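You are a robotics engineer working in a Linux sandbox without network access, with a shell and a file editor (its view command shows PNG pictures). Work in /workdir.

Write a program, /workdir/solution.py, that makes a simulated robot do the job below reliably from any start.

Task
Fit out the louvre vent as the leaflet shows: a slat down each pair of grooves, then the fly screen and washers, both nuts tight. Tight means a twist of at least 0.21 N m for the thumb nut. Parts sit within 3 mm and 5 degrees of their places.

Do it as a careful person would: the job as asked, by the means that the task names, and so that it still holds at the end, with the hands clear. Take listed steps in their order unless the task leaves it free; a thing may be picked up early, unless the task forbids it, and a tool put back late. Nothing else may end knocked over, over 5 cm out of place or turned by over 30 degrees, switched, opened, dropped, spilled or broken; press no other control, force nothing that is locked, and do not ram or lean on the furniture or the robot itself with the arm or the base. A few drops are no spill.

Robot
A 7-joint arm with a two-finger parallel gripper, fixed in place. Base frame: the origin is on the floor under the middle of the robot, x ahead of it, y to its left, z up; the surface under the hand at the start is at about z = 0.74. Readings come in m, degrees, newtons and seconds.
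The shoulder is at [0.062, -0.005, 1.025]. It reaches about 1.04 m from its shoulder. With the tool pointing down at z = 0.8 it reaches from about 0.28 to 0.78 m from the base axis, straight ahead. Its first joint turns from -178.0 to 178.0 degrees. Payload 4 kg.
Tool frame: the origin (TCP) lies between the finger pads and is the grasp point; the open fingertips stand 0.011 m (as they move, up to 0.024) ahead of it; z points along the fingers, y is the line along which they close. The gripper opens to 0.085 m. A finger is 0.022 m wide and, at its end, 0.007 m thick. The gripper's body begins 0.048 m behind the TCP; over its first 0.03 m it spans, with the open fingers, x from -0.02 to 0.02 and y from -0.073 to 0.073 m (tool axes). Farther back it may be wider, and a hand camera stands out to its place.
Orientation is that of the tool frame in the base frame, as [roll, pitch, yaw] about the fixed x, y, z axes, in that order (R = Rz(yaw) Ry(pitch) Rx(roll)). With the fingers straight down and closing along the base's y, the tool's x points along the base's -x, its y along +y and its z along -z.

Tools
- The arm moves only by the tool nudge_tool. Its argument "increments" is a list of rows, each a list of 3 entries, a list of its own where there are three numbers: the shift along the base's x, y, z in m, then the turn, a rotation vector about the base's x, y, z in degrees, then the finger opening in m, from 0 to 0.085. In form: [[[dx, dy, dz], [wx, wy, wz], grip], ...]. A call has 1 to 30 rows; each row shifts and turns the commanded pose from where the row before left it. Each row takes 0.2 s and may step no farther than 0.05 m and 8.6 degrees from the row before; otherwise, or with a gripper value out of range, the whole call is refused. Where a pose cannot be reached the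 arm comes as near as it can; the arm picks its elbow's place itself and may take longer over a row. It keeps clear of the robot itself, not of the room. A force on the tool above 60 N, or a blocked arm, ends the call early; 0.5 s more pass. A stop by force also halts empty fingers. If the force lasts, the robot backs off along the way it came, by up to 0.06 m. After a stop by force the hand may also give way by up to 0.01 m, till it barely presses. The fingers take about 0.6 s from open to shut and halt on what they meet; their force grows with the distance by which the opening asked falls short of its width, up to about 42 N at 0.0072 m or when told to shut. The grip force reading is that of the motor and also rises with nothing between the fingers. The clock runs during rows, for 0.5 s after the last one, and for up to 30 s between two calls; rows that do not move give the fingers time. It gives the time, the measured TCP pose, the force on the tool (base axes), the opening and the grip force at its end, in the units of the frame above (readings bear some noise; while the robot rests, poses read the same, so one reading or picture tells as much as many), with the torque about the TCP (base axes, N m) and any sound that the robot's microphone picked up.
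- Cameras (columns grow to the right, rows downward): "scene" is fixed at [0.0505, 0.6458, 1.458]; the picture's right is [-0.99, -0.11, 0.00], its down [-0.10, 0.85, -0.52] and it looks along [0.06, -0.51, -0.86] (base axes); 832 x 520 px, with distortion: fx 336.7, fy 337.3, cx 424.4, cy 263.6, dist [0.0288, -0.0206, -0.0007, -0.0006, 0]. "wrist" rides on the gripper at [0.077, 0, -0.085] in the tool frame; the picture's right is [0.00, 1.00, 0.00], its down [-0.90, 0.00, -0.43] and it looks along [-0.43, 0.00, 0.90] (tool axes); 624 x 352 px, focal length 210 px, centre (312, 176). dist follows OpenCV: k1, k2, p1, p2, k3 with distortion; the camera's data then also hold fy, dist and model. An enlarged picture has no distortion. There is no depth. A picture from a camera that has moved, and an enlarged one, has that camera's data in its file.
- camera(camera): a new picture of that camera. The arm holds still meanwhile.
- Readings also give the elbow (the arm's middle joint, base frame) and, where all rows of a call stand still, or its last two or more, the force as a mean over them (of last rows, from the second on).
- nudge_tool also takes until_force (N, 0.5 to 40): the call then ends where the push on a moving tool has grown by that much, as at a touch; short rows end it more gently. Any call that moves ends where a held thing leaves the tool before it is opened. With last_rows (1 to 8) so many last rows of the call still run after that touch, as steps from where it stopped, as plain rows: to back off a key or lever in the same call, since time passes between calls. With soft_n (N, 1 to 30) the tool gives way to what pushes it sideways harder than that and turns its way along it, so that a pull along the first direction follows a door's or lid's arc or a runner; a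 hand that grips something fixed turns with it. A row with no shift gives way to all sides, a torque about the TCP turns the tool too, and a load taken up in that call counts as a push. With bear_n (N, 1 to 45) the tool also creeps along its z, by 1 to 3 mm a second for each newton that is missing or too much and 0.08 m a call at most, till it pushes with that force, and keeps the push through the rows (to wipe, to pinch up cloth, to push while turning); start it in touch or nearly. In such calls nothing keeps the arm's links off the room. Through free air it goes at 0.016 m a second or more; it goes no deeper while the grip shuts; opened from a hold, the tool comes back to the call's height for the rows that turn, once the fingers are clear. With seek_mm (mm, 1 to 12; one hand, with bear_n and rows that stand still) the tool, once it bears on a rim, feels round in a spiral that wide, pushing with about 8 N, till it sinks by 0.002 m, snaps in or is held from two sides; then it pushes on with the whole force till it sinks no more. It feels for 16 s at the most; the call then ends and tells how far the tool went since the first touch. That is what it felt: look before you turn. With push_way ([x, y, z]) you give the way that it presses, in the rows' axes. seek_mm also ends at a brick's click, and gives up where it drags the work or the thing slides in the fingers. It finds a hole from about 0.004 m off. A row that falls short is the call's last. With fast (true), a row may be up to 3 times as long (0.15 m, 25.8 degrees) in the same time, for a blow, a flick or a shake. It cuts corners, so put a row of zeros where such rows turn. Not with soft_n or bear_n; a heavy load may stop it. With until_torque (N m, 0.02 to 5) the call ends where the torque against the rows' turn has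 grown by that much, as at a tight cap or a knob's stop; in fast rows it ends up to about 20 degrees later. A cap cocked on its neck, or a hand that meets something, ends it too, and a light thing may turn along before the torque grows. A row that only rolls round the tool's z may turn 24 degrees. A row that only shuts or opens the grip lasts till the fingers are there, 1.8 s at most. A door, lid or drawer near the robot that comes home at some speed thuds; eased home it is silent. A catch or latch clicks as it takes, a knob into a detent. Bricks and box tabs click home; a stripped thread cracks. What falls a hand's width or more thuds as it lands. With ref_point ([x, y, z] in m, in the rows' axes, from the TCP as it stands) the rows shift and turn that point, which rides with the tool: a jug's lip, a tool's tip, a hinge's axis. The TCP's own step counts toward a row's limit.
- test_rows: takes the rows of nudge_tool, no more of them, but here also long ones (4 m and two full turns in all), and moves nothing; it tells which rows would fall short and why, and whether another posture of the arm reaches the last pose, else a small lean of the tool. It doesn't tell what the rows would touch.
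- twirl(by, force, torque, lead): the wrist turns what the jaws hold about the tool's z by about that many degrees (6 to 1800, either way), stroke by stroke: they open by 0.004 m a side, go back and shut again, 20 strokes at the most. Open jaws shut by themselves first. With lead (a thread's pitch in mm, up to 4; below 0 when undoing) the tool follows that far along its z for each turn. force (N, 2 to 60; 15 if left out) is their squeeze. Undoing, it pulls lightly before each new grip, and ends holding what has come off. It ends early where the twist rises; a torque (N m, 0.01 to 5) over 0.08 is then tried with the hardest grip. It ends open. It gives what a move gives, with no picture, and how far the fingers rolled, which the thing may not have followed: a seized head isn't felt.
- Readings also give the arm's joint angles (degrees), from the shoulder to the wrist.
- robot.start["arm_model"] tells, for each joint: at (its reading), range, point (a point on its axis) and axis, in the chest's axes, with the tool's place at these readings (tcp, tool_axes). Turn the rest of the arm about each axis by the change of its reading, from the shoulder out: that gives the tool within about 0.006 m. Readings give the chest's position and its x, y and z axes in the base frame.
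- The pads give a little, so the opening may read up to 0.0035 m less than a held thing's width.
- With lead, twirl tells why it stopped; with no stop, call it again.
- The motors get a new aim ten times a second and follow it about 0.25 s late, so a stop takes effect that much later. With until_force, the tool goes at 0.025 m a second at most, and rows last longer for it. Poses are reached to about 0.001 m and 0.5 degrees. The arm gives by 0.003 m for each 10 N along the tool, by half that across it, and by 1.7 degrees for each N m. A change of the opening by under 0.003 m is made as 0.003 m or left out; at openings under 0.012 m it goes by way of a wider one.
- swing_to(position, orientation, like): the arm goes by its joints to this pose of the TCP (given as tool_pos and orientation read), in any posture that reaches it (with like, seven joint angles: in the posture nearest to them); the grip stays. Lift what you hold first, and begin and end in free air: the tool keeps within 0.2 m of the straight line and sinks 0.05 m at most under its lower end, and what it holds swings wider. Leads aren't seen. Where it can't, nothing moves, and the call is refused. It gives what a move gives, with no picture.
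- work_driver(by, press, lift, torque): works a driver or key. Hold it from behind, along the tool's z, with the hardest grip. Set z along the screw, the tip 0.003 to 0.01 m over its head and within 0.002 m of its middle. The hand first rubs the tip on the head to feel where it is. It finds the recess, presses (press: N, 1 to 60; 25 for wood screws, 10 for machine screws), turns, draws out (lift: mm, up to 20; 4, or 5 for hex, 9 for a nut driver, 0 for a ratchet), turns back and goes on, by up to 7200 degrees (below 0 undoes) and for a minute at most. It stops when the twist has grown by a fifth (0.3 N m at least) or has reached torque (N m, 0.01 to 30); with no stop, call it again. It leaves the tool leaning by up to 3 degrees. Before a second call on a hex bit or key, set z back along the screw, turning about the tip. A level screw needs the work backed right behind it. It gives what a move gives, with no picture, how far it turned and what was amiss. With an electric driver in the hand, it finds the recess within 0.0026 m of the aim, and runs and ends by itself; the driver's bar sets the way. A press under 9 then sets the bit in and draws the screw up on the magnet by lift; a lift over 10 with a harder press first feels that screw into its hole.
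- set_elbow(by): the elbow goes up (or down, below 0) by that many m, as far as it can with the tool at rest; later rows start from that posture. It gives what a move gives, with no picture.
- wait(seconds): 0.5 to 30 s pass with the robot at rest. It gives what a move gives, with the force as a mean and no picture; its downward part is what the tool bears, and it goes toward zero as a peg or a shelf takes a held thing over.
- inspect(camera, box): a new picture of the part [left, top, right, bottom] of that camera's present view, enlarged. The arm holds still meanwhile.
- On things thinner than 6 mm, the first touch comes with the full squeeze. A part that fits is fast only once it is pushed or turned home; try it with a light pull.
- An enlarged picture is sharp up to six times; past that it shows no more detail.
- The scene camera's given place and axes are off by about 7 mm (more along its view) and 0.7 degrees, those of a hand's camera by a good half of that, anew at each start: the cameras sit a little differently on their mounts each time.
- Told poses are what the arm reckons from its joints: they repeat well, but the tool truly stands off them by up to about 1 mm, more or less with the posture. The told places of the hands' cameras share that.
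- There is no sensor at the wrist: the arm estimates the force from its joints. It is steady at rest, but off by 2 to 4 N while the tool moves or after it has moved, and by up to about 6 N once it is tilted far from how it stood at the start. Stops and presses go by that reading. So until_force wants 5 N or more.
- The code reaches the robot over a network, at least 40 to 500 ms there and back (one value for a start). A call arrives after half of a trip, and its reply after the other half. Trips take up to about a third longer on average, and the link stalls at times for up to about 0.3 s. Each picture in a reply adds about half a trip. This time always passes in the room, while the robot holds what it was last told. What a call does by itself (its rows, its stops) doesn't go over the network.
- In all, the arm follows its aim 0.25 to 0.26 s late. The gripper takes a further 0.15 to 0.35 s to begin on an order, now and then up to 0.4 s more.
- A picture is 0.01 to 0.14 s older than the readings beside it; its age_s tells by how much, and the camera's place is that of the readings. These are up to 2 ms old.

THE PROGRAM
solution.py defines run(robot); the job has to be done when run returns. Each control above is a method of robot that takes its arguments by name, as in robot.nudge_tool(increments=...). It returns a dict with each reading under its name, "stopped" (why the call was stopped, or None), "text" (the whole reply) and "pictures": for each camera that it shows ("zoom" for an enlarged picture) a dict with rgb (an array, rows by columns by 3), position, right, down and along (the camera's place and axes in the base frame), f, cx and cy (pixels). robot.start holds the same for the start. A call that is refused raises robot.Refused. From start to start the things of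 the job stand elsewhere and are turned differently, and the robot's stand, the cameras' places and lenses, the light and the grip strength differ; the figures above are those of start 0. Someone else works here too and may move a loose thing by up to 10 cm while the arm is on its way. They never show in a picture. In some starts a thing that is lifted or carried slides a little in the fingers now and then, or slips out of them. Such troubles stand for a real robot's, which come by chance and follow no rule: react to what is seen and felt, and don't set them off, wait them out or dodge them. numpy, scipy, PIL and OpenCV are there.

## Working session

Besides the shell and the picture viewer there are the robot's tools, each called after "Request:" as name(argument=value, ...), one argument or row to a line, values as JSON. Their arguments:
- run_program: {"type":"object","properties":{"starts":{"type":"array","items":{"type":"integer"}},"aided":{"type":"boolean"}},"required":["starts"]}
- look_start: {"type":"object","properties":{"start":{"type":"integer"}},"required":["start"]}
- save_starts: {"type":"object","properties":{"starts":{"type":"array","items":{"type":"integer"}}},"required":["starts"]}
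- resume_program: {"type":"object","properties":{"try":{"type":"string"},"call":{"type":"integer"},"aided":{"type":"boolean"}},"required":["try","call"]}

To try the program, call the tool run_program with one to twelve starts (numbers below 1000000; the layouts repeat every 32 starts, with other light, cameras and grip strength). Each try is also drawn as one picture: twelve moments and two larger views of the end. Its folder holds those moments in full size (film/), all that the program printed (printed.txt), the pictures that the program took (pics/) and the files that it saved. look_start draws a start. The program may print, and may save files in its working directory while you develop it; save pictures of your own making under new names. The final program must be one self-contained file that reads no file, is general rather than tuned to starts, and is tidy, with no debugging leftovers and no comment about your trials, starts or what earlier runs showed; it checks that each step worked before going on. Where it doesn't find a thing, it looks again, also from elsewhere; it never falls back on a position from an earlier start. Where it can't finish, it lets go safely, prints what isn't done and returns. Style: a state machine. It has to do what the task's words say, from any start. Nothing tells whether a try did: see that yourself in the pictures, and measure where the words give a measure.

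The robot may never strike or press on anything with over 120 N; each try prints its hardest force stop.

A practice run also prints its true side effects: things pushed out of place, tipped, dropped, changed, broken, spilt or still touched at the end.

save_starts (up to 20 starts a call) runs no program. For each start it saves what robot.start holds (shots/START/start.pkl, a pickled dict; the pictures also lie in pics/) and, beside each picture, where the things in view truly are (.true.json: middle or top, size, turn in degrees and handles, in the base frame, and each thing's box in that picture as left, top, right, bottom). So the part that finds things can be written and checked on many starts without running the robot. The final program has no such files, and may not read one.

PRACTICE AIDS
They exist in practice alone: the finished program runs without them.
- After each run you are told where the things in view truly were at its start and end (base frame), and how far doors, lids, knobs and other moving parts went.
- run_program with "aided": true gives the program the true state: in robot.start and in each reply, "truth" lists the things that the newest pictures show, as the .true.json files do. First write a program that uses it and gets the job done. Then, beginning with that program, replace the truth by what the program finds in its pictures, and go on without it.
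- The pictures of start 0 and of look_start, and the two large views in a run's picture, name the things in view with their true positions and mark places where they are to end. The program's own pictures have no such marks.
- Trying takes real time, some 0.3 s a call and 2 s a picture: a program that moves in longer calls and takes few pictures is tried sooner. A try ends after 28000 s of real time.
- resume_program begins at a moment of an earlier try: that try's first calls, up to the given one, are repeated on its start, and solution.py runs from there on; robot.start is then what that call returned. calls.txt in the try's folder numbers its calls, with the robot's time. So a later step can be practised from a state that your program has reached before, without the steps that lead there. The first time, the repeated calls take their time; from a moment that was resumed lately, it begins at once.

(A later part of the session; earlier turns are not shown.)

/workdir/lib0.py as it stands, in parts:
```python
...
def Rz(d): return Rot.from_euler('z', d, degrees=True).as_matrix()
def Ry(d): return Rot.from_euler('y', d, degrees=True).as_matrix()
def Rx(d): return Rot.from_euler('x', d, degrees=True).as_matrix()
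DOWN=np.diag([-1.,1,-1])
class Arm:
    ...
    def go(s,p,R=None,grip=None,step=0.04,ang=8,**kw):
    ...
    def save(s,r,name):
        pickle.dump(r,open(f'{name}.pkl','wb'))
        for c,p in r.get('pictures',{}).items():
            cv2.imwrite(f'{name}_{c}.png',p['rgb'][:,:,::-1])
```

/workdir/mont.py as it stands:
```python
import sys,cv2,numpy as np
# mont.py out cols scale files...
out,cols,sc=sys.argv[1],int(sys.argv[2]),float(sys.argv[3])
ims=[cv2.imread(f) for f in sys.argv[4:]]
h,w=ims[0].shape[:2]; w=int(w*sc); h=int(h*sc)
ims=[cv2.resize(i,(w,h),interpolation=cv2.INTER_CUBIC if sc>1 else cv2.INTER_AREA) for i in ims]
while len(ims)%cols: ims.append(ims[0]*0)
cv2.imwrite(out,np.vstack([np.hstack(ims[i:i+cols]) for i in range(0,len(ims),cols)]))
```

View /workdir/v1.png

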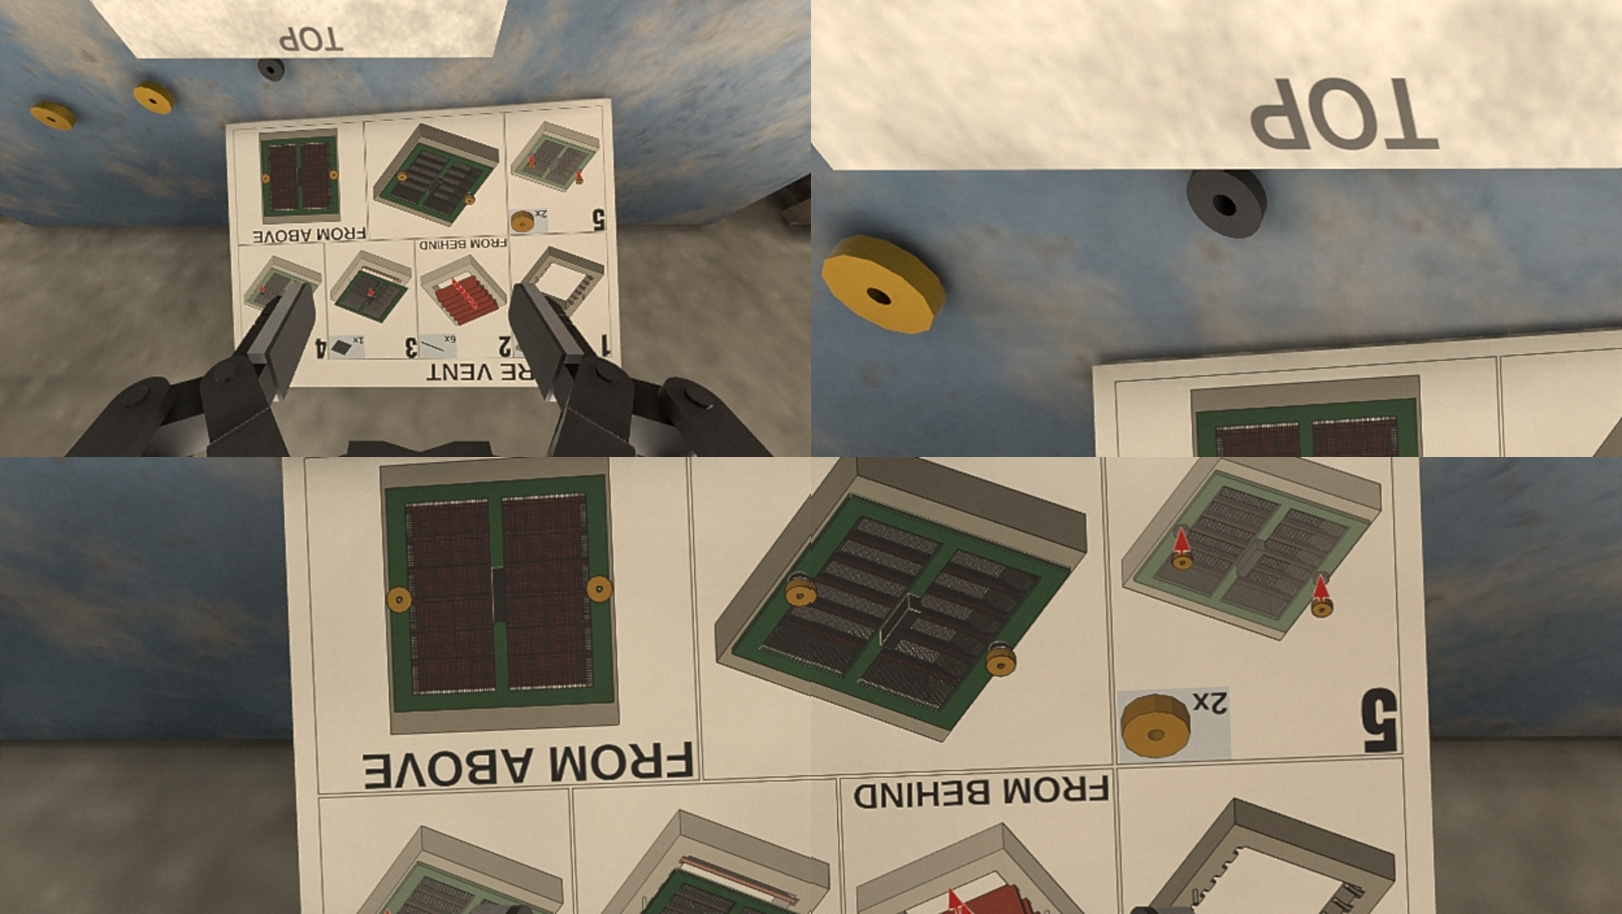

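View /workdir/v2.png

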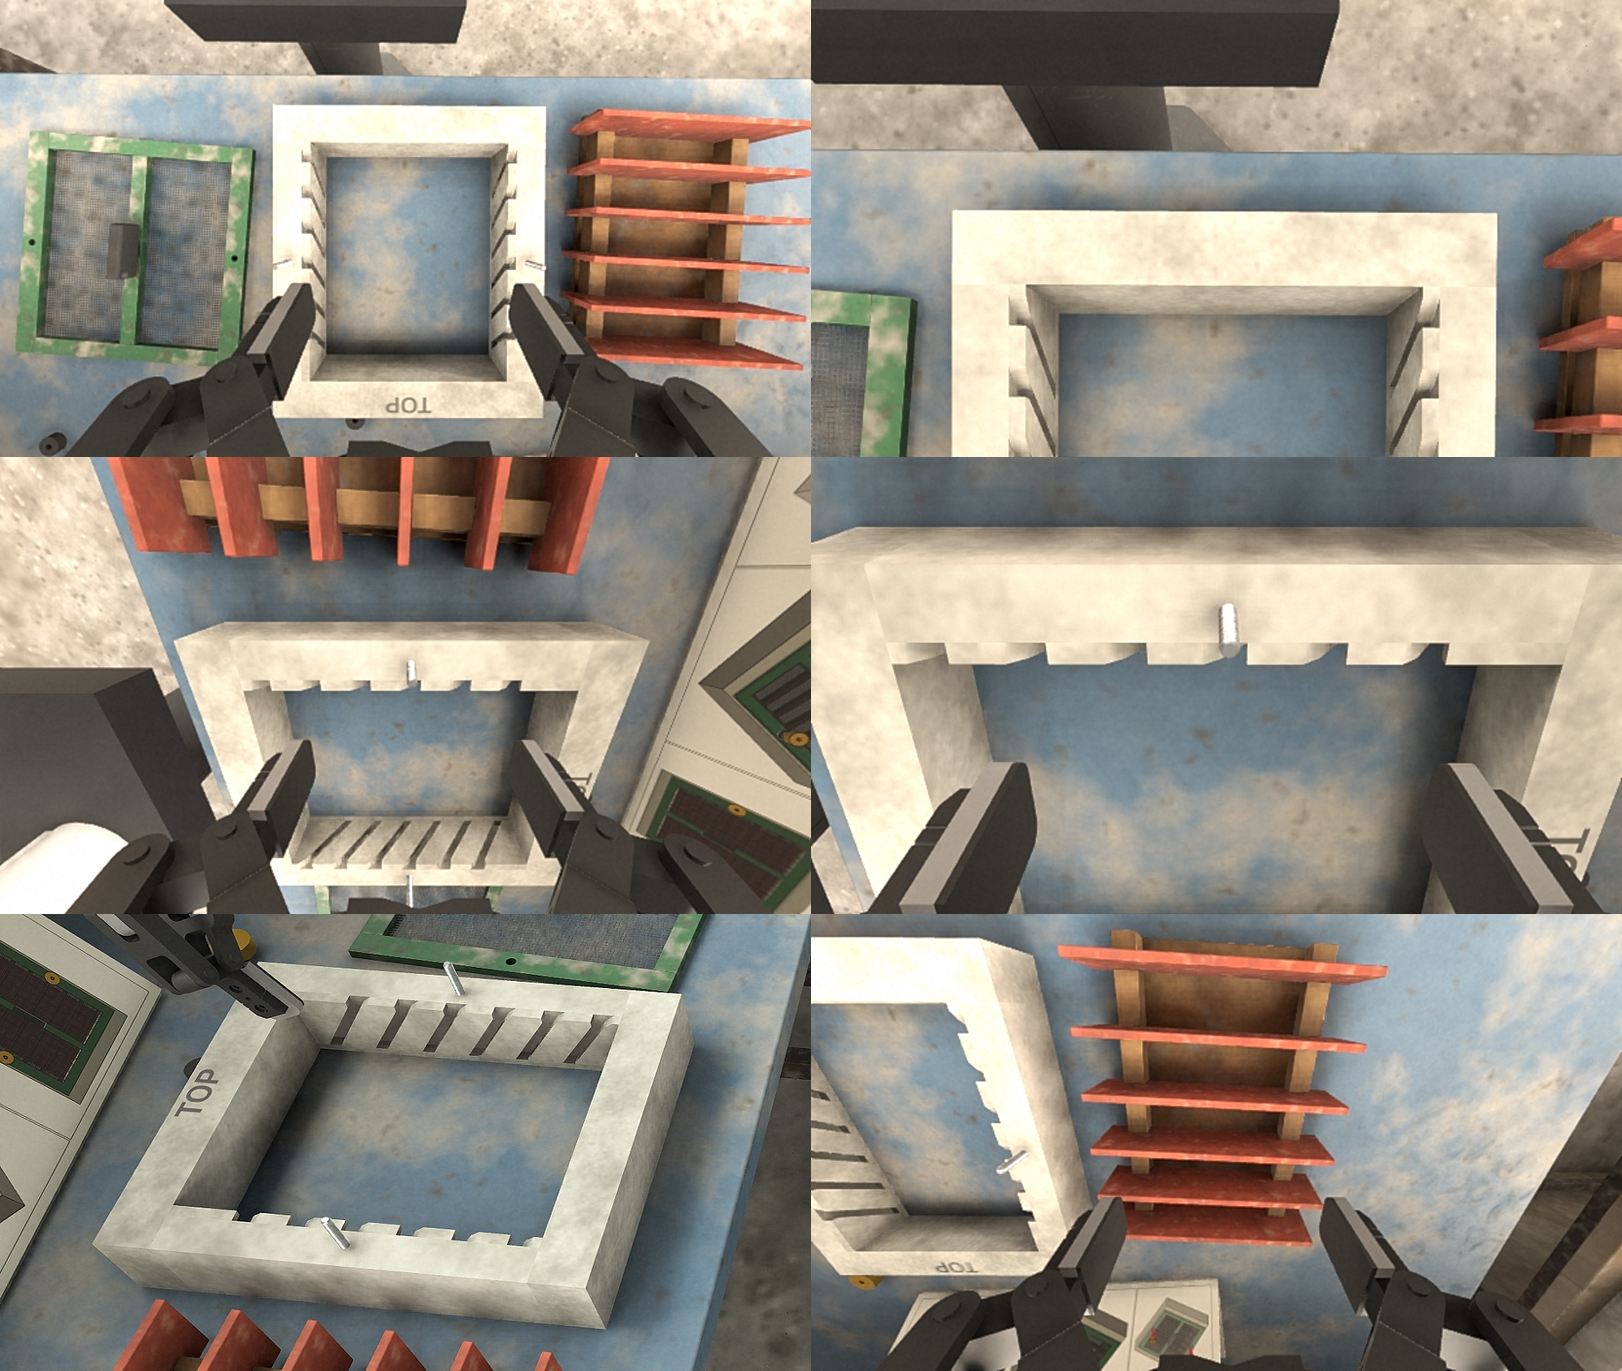

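View /workdir/v3.png

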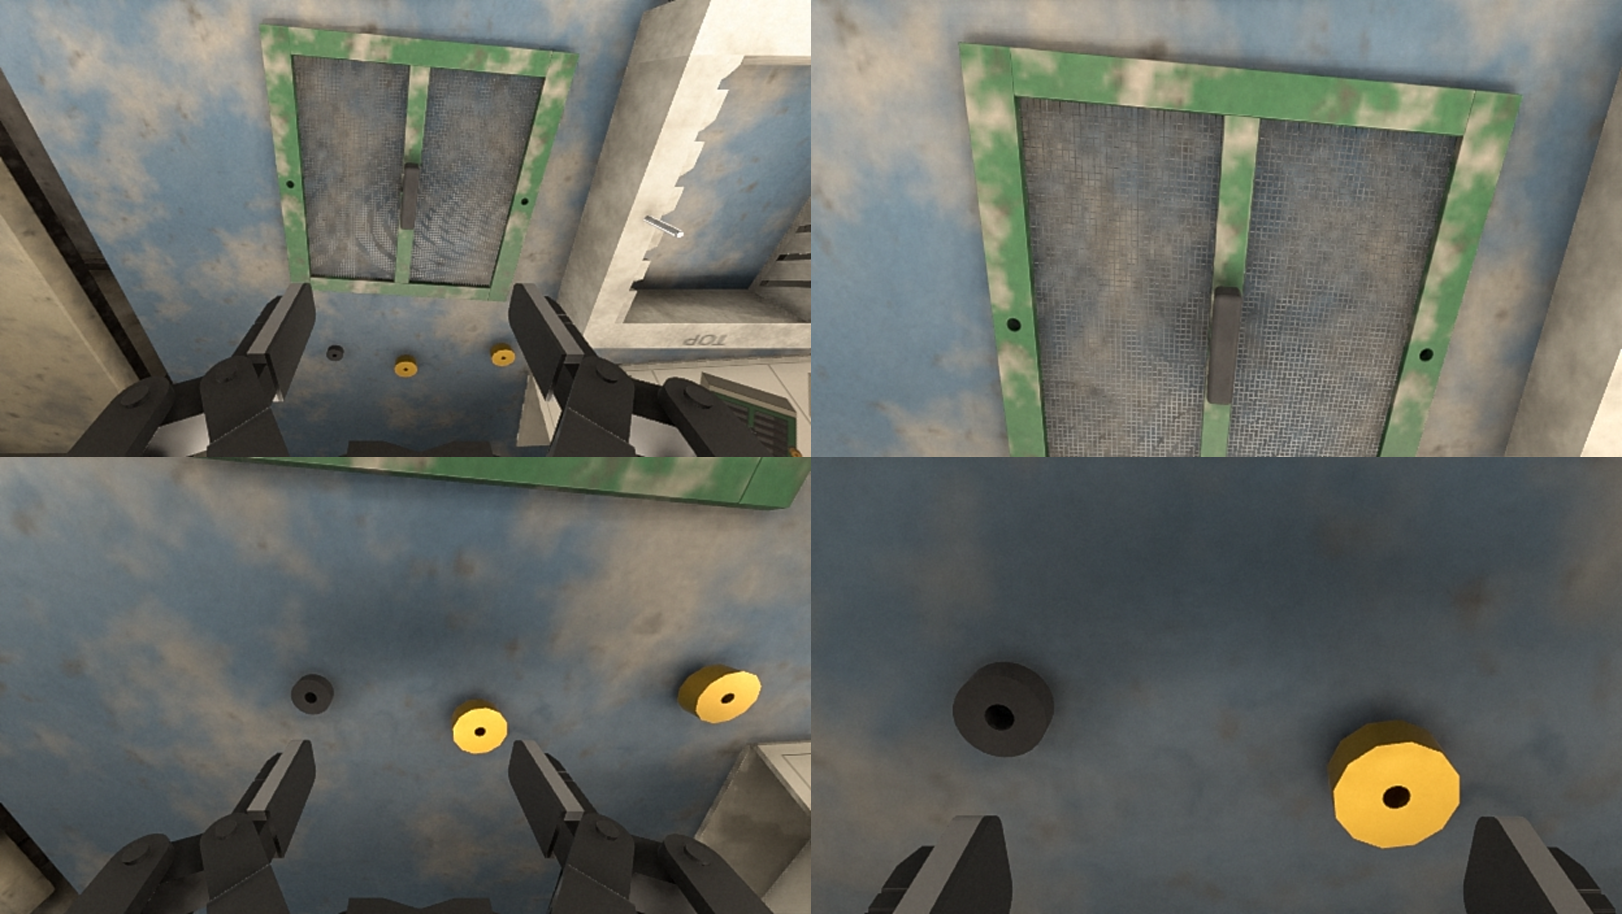

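View /workdir/runs/003_start0/film.png

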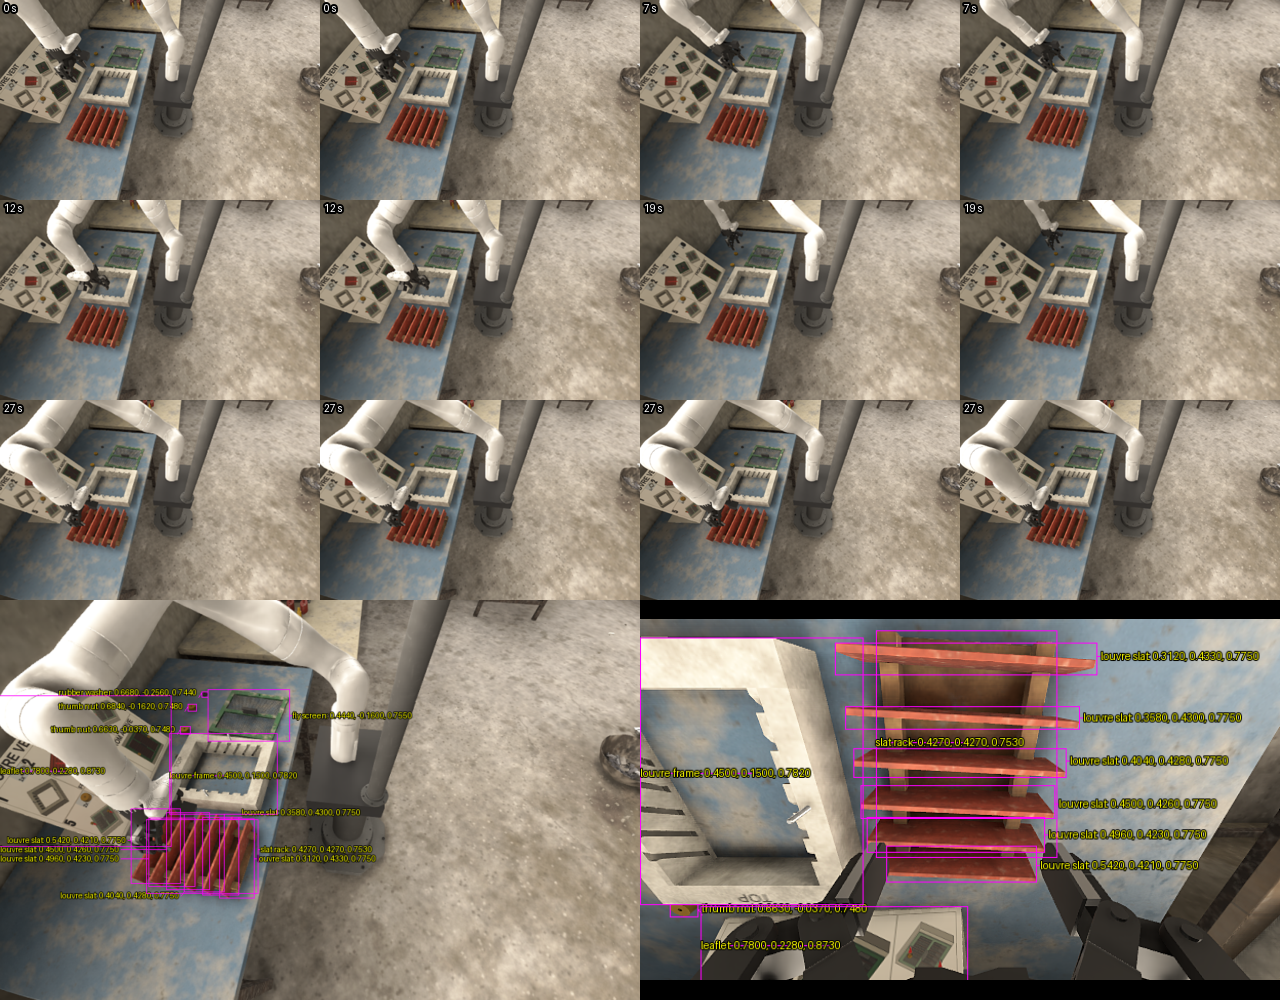

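```bash
cd /workdir; cat lib0.py > solution.py; cat >> solution.py <<'E'
CAMP=np.array([0.077,0,-0.085])
def run(robot):
    a=Arm(robot)
    def shot(name,boxes=()):
        last=a.last
        r=robot.camera(camera='wrist'); r['pose']=last; a.save(r,name)
        for i,b in enumerate(boxes):
            r=robot.inspect(camera='wrist',box=b); r['pose']=last; a.save(r,f'{name}_z{i}')
    r=a.go([0.63,0.22,1.03],Ry(-40)@DOWN)
    shot('leaf',[[150,60,312,160],[312,60,474,160],[150,130,312,230],[312,130,474,230]])
    r=a.go([0.45,0.15,0.98],DOWN)
    R=Rx(-25)@Rz(-90)@DOWN
    r=a.go([0.45,0.17,0.93],R)
    r=a.go([0.45,0.12,0.88],R); print(r['text'])
    shot('wall',[[156,60,468,236],[156,100,312,200],[260,100,364,180],[312,100,468,200]])
    r=a.go([0.45,0.15,0.95],Rz(-90)@DOWN)
    r=a.go([0.45,0.19,0.86],Rz(-90)@DOWN)
    shot('top1',[[156,0,468,176],[260,40,364,100]])
    r=a.go([0.45,-0.02,0.87],Rz(-90)@DOWN)
    shot('top2',[[156,0,468,176],[260,40,364,100]])
    r=a.go([0.45,0.15,0.98],DOWN)
    R=Rx(25)@Rz(90)@DOWN
    r=a.go([0.45,0.13,0.93],R);print(r['text'])
    r=a.go([0.45,0.18,0.88],R); print(r['text'])
    shot('wallb',[[156,60,468,236],[156,100,312,200],[260,100,364,180],[312,100,468,200]])
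    r=a.go([0.45,0.15,1.0],DOWN)
    shot('over')
    r=a.go([0.44,-0.16,0.92],DOWN)
    r=a.go([0.44,-0.16,0.83],Rx(-25)@Rz(-90)@DOWN)
    shot('handle',[[208,100,416,220]])
    r=a.go([0.44,-0.16,0.95],DOWN)
    r=a.go([0.44,0.4,0.95],DOWN)
    r=a.go([0.44,0.48,0.88],Rx(-25)@Rz(-90)@DOWN)
    shot('rack',[[156,0,468,176]])
E
```

```text
(no output)
```

Request:
run_program(
  starts=[0],
)

```text
start 0: the program ran to its end; ended at 56 s after 42 calls; force stops 0; side effects: none; picture: runs/004_start0/film.png
truly, at the start (base frame, m): louvre slat middle [0.312, 0.433, 0.775], turned -93.0 degrees; louvre slat middle [0.358, 0.43, 0.775], turned -93.0 degrees; louvre slat middle [0.404, 0.428, 0.775], turned -93.0 degrees; louvre slat middle [0.45, 0.426, 0.775], turned -93.0 degrees; louvre slat middle [0.496, 0.423, 0.775], turned -93.0 degrees; louvre slat middle [0.542, 0.421, 0.775], turned -93.0 degrees; fly screen middle [0.444, -0.16, 0.755], turned -94.0 degrees; rubber washer middle [0.668, -0.256, 0.744], turned 113.0 degrees; rubber washer middle [0.636, 0.091, 0.744], turned 62.0 degrees; thumb nut middle [0.684, -0.162, 0.748], turned -6.0 degrees; thumb nut middle [0.663, -0.037, 0.748], turned -91.0 degrees; louvre frame middle [0.45, 0.15, 0.782], turned -90.0 degrees; slat rack middle [0.427, 0.427, 0.753], turned -93.0 degrees; leaflet middle [0.78, 0.228, 0.873], turned -86.0 degrees
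truly, at the end (base frame, m): louvre slat middle [0.312, 0.433, 0.775], turned -93.0 degrees; louvre slat middle [0.358, 0.43, 0.775], turned -93.0 degrees; louvre slat middle [0.404, 0.428, 0.775], turned -93.0 degrees; louvre slat middle [0.45, 0.426, 0.775], turned -93.0 degrees; louvre slat middle [0.496, 0.423, 0.775], turned -93.0 degrees; louvre slat middle [0.542, 0.421, 0.775], turned -93.0 degrees; fly screen middle [0.444, -0.16, 0.755], turned -94.0 degrees; rubber washer middle [0.668, -0.256, 0.744], turned 113.0 degrees; thumb nut middle [0.684, -0.162, 0.748], turned -6.0 degrees; thumb nut middle [0.663, -0.037, 0.748], turned -91.0 degrees; slat rack middle [0.427, 0.427, 0.753], turned -93.0 degrees; louvre frame middle [0.45, 0.15, 0.782], turned -90.0 degrees; leaflet middle [0.78, 0.228, 0.873], turned -86.0 degrees
time_s: 10.9
tool_pos: [0.4501, 0.1201, 0.8803]
orientation: [-180.0, 25.0, 90.2]
contact_force: [0.3, 0.1, -3.0]
moment: [-0.41, -0.15, 0.12]
finger_gap: 0.0853
grip_force: 0.0
joint angles: [38.8, 33.7, 9.3, 99.5, 18.6, 61.5, 48.8]
elbow: [0.246, 0.1431, 1.374]
joints allow a turn about the tool's z of: [310.0, -170.0]
chest position: [0.0002, 0.0, 1.0249]
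chest axes: [[1.0, 0.0, 0.0], [0.0, 1.0, 0.0], [0.0, 0.0, 1.0]]
time_s: 29.4
tool_pos: [0.4495, 0.131, 0.934]
orientation: [178.6, 23.3, -97.7]
contact_force: [-1.2, -0.6, 1.2]
moment: [-0.19, -0.29, -0.29]
finger_gap: 0.0853
grip_force: 0.0
joint angles: [-24.0, 98.0, -141.4, 109.8, 78.8, 117.5, 175.4]
elbow: [0.434, -0.185, 0.9698]
out of reach, approached as far as the arm can: row 12 (row 12: joint 6, 7 at its end (1 is at the shoulder); short by 0.004 m and 7.0 degrees)
joints allow a turn about the tool's z of: [360.0, 0.0]
chest position: [0.0002, 0.0, 1.0249]
chest axes: [[1.0, 0.0, 0.0], [0.0, 1.0, 0.0], [0.0, 0.0, 1.0]]
time_s: 30.4
tool_pos: [0.4471, 0.1402, 0.9254]
orientation: [178.8, 23.6, -96.6]
contact_force: [-0.8, -0.5, 0.5]
moment: [-0.07, -0.28, -0.07]
finger_gap: 0.0853
grip_force: 0.1
joint angles: [-22.8, 99.4, -141.4, 110.7, 80.0, 117.5, 175.5]
elbow: [0.4372, -0.1759, 0.9599]
out of reach, approached as far as the arm can: row 1 (row 1: joint 6, 7 at its end (1 is at the shoulder); short by 0.024 m and 3.0 degrees)
joints allow a turn about the tool's z of: [360.0, 0.0]
chest position: [0.0002, 0.0, 1.0249]
chest axes: [[1.0, 0.0, 0.0], [0.0, 1.0, 0.0], [0.0, 0.0, 1.0]]
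```

```bash
cd /workdir/runs/004_start0; python3 - <<'E'
import cv2,numpy as np
ims=[cv2.imread(f'leaf_z{i}_zoom.png') for i in range(4)]
print([i.shape for i in ims])
m=np.vstack([np.hstack(ims[:2]),np.hstack(ims[2:])])
cv2.imwrite('../../v1.png',cv2.resize(m[::-1,::-1],None,fx=1.3,fy=1.3))
E
python3 ../../mont.py ../../v2.png 2 1.3 wall_wrist.png wall_z0_zoom.png top1_wrist.png top1_z0_zoom.png top1_z1_zoom.png top2_z0_zoom.png; python3 ../../mont.py ../../v3.png 2 1.3 handle_wrist.png handle_z0_zoom.png rack_wrist.png rack_z0_zoom.png
```

```text
[(352, 624, 3), (352, 624, 3), (352, 624, 3), (352, 624, 3)]
```

View /workdir/v1.png

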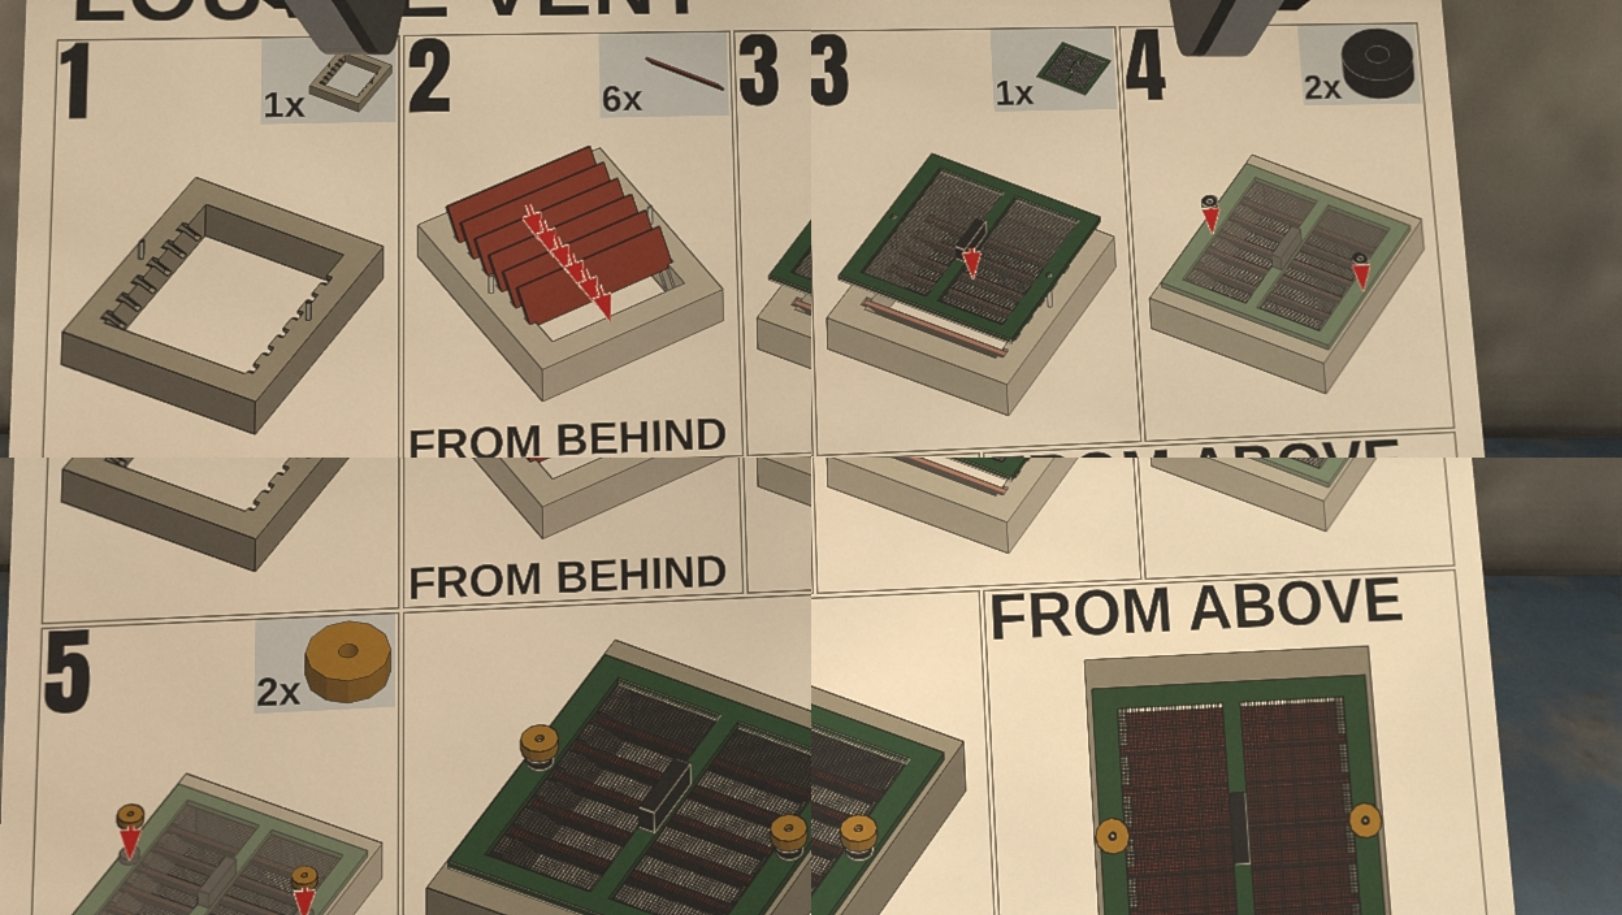

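View /workdir/v2.png

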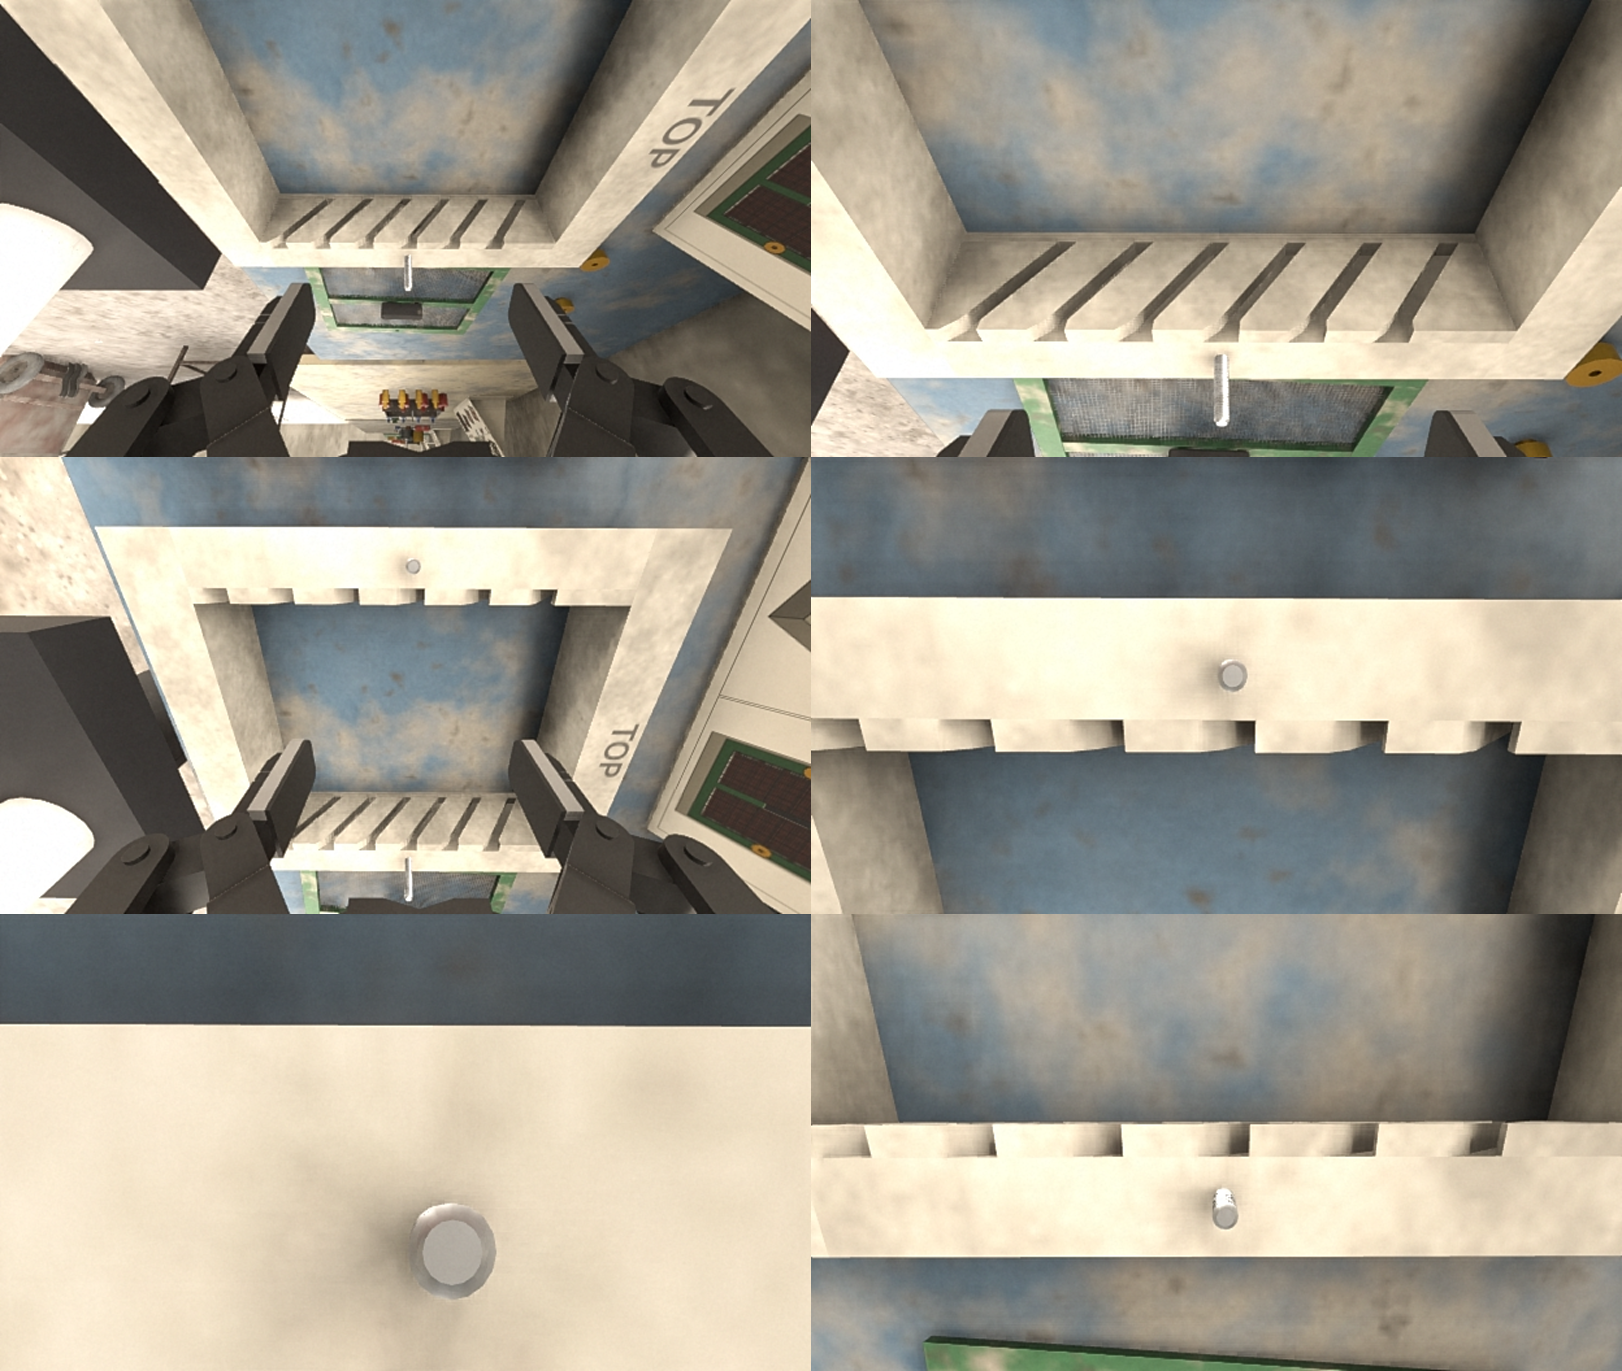

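View /workdir/v3.png

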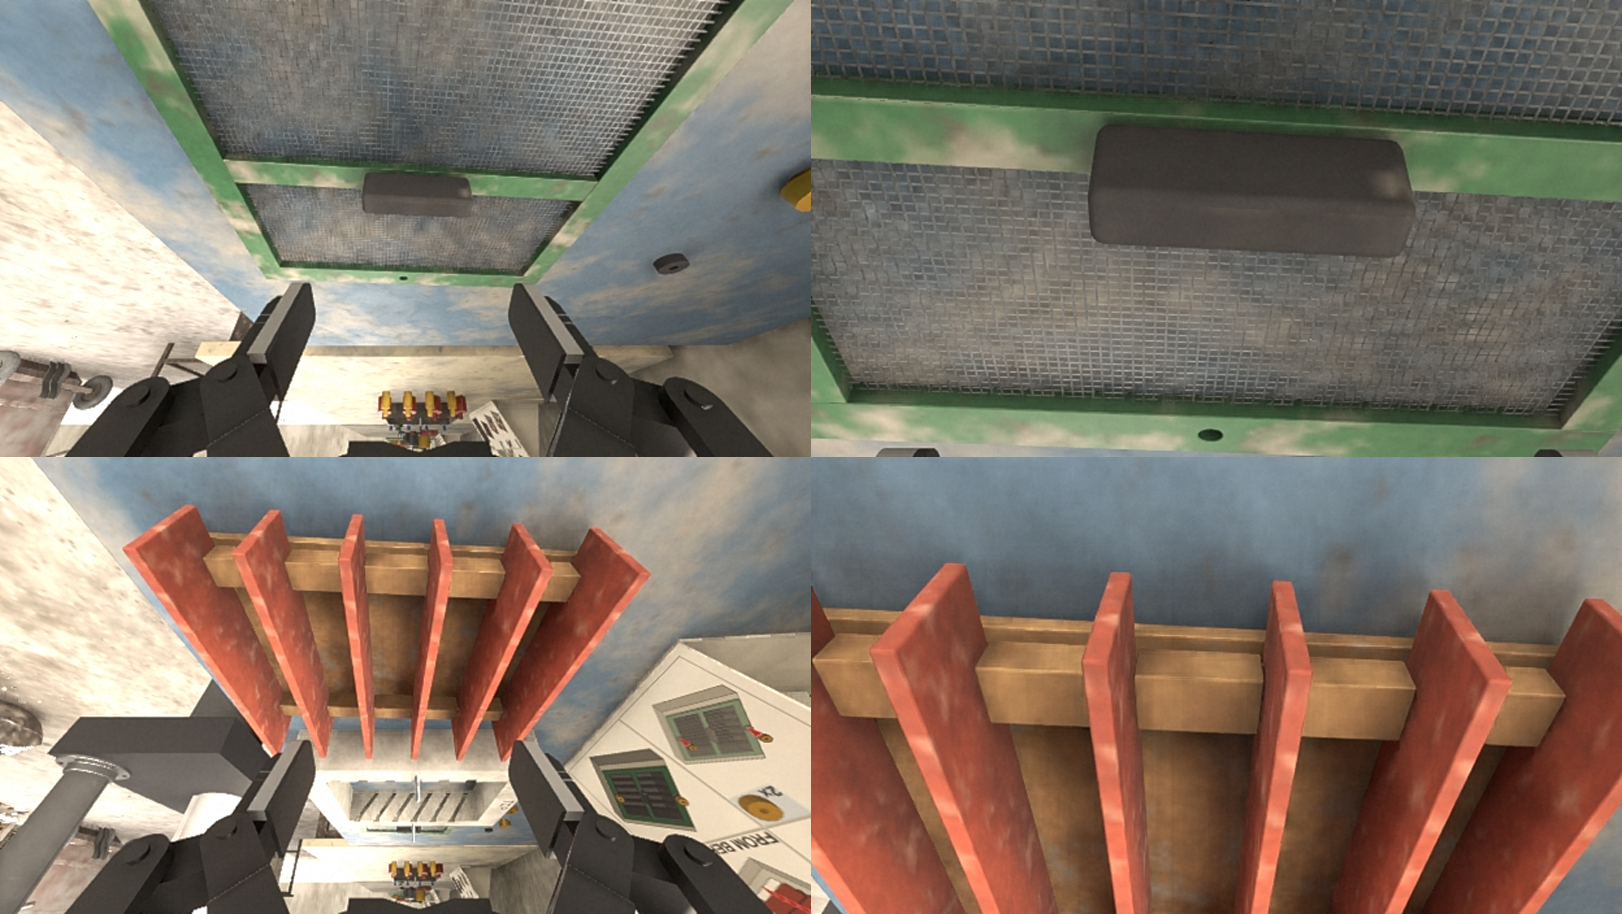

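```bash
cd /workdir; cat > geo0.py <<'E'
import numpy as np, cv2, pickle
from scipy.spatial.transform import Rotation as Rot
from scipy.optimize import least_squares
from scipy.ndimage import map_coordinates, gaussian_filter
class V:
    def __init__(s,f):
        r=pickle.load(open(f,'rb')); p=list(r['pictures'].values())[0]; s.name=f
        s.rgb=p['rgb']; s.c=np.array(p['position']); M=np.array([p['right'],p['down'],p['along']]).T
        U,_,Vt=np.linalg.svd(M); s.M=U@Vt; s.f=p['f']; s.cx=p['cx']; s.cy=p['cy']; s.pose=r.get('pose')
        s.g=gaussian_filter(s.rgb.astype(float),(0.7,0.7,0))
    def cam(s,k):
        return s.c+s.M@k[:3], s.M@Rot.from_rotvec(k[3:6]).as_matrix()
    def proj(s,P,k,off=0.0):
        c,M=s.cam(k); q=(np.asarray(P)-c)@M
        f=s.f*(1+(k[6] if len(k)>6 else 0))
        return np.stack([f*q[...,0]/q[...,2]+s.cx+off,f*q[...,1]/q[...,2]+s.cy+off],-1)
    def rect(s,k,o,ex,ey,w,h,res,off=0.0):
        X,Y=np.meshgrid(np.arange(int(w/res))*res,np.arange(int(h/res))*res)
        P=np.array(o)+X[...,None]*np.array(ex)+Y[...,None]*np.array(ey)
        uv=s.proj(P,k,off).astype(np.float32)
        return cv2.remap(s.rgb,uv[...,0],uv[...,1],cv2.INTER_CUBIC)
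def find(v,P,T,k,rad,off):
    uv=v.proj(P,k,off); t=v.proj(P+T*1e-3,k,off)-uv; t/=np.linalg.norm(t,axis=1)[:,None]; n=np.c_[-t[:,1],t[:,0]]
    ds=np.arange(-rad,rad+.01,0.25); pts=uv[:,None]+ds[None,:,None]*n[:,None]
    I=np.stack([map_coordinates(v.g[...,c],[pts[...,1],pts[...,0]],order=1) for c in range(3)],-1)
    g=np.linalg.norm(I[:,4:]-I[:,:-4],axis=2); d=ds[2:-2]
    j=g.argmax(1); ok=(uv[:,0]>rad)&(uv[:,0]<624-rad)&(uv[:,1]>rad)&(uv[:,1]<352-rad)&(g.max(1)>25)
    c,M=v.cam(k); ok&=((P-c)@M)[:,2]>0.02
    w=np.clip(g-0.6*g.max(1)[:,None],0,None)*(abs(d[None]-d[j][:,None])<2); dd=(w*d).sum(1)/(w.sum(1)+1e-9)
    return ok,uv+dd[:,None]*n,n
E
cat > m1.py <<'E'
from geo0 import *
import sys
fs=['runs/003_start0/'+n+'.pkl' for n in ['frame','framez','frame2','frame2z']]+['runs/004_start0/'+n+'.pkl' for n in ['wall','wall_z0','top1','top1_z0','top2','top2_z0','over','wallb']]
vs=[V(f) for f in fs]
def model(g):
    x,y,a,H,A,B,ai=g
    segs=[((-A,-B),(A,-B)),((A,-B),(A,B)),((A,B),(-A,B)),((-A,B),(-A,-B)),((ai,-.085),(ai,.085)),((-ai,-.085),(-ai,.085))]
    P=[];T=[]
    for p,q in segs:
        p=np.r_[p,0];q=np.r_[q,0]; s=np.linspace(.05,.95,30)[:,None]
        P.append(p+(q-p)*s);T.append(np.tile((q-p)/np.linalg.norm(q-p),(30,1)))
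    R=Rot.from_euler('z',a).as_matrix()
    return np.vstack(P)@R.T+[x,y,H],np.vstack(T)@R.T
for off in (0,-0.5):
  g=np.array([.45,.15,0,.79,.15,.13,.112]);k=np.zeros(7)
  for rad in (14,10,6,4,3,3):
    P,T=model(g); obs=[find(v,P,T,k,rad,off) for v in vs]
    def res(x):
        P,_=model(x[:7]); r=[((v.proj(P,x[7:],off)-e)*n).sum(1)[ok] for v,(ok,e,n) in zip(vs,obs)]
        return np.r_[np.concatenate(r),(x[4]-.15)*1e5,(x[5]-.13)*1e5,x[7:10]*100,x[10:13]*50,x[13]*10]
    o=least_squares(res,np.r_[g,k],loss='cauchy',f_scale=rad/8,x_scale=1e-3); g=o.x[:7];k=o.x[7:]
  print(off,np.round(g,5),np.round(k[:3]*1e3,2),np.round(np.degrees(k[3:6]),2),k[6],np.median(abs(o.fun)))
  P,_=model(g)
  print([round(float(np.median(abs(((v.proj(P,k,off)-e)*n).sum(1)[ok]))),2) for v,(ok,e,n) in zip(vs,obs)])
  np.save(f'k0_{off}.npy',np.r_[g,k])
E
python3 m1.py
```

```text
0 [0.44893 0.15022 0.00189 0.79572 0.15    0.13    0.11459] [-3.23 -1.26  1.79] [ 0.21  0.18 -0.11] -0.004334435004306487 0.1892830224655217
[0.16, 0.18, 0.18, 0.52, 0.16, 0.2, 0.31, 0.24, 0.16, 0.11, 0.23, 0.11]
-0.5 [0.44892 0.1503  0.00216 0.79575 0.15    0.13    0.11462] [-3.5  -1.39  1.8 ] [ 0.28  0.15 -0.13] -0.004133929658342157 0.1754084886185931
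[0.16, 0.14, 0.18, 0.41, 0.14, 0.17, 0.26, 0.14, 0.18, 0.24, 0.19, 0.14]
```

```bash
cd /workdir; cat > m2.py <<'E'
from geo0 import *
x=np.load('k0_-0.5.npy'); g=x[:7];k=x[7:]
R=Rot.from_euler('z',g[2]).as_matrix(); O=np.array([g[0],g[1],g[3]])
def show(v,o,ex,ey,w,h,res,step=0.01):
    im=v.rect(k,O+R@np.array(o),R@np.array(ex),R@np.array(ey),w,h,res,-0.5)[:,:,::-1].copy()
    ax=np.argmax(np.abs(ex)); ay=np.argmax(np.abs(ey))
    for t in np.arange(-0.3,0.3,step):
        i=int(round((t-o[ax])/ex[ax]/res))
        if 0<=i<im.shape[1]:
            for j in range(0,im.shape[0],8): im[j:j+2,i]=(0,0,255)
            cv2.putText(im,f'{t*1e3:.0f}',(i+2,12),0,0.4,(0,0,255))
        j=int(round((t-o[ay])/ey[ay]/res))
        if 0<=j<im.shape[0]:
            for i in range(0,im.shape[1],8): im[j,i:i+2]=(0,0,255)
            cv2.putText(im,f'{t*1e3:.0f}',(2,j-2),0,0.4,(0,0,255))
    return im
if __name__=='__main__':
    D='runs/004_start0/'
    a=show(V(D+'top1_z0.pkl'),[-.125,.14,0],[1,0,0],[0,-1,0],.25,.06,0.00014)
    b=show(V(D+'top2_z0.pkl'),[-.125,-.08,0],[1,0,0],[0,-1,0],.25,.06,0.00014)
    c=show(V(D+'wall_z0.pkl'),[-.125,-.095,0.01],[1,0,0],[0,0,-1],.25,.07,0.00014)
    cv2.imwrite('v1.png',np.vstack([a,b,c]))
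E
python3 m2.py
```

```text
(no output)
```

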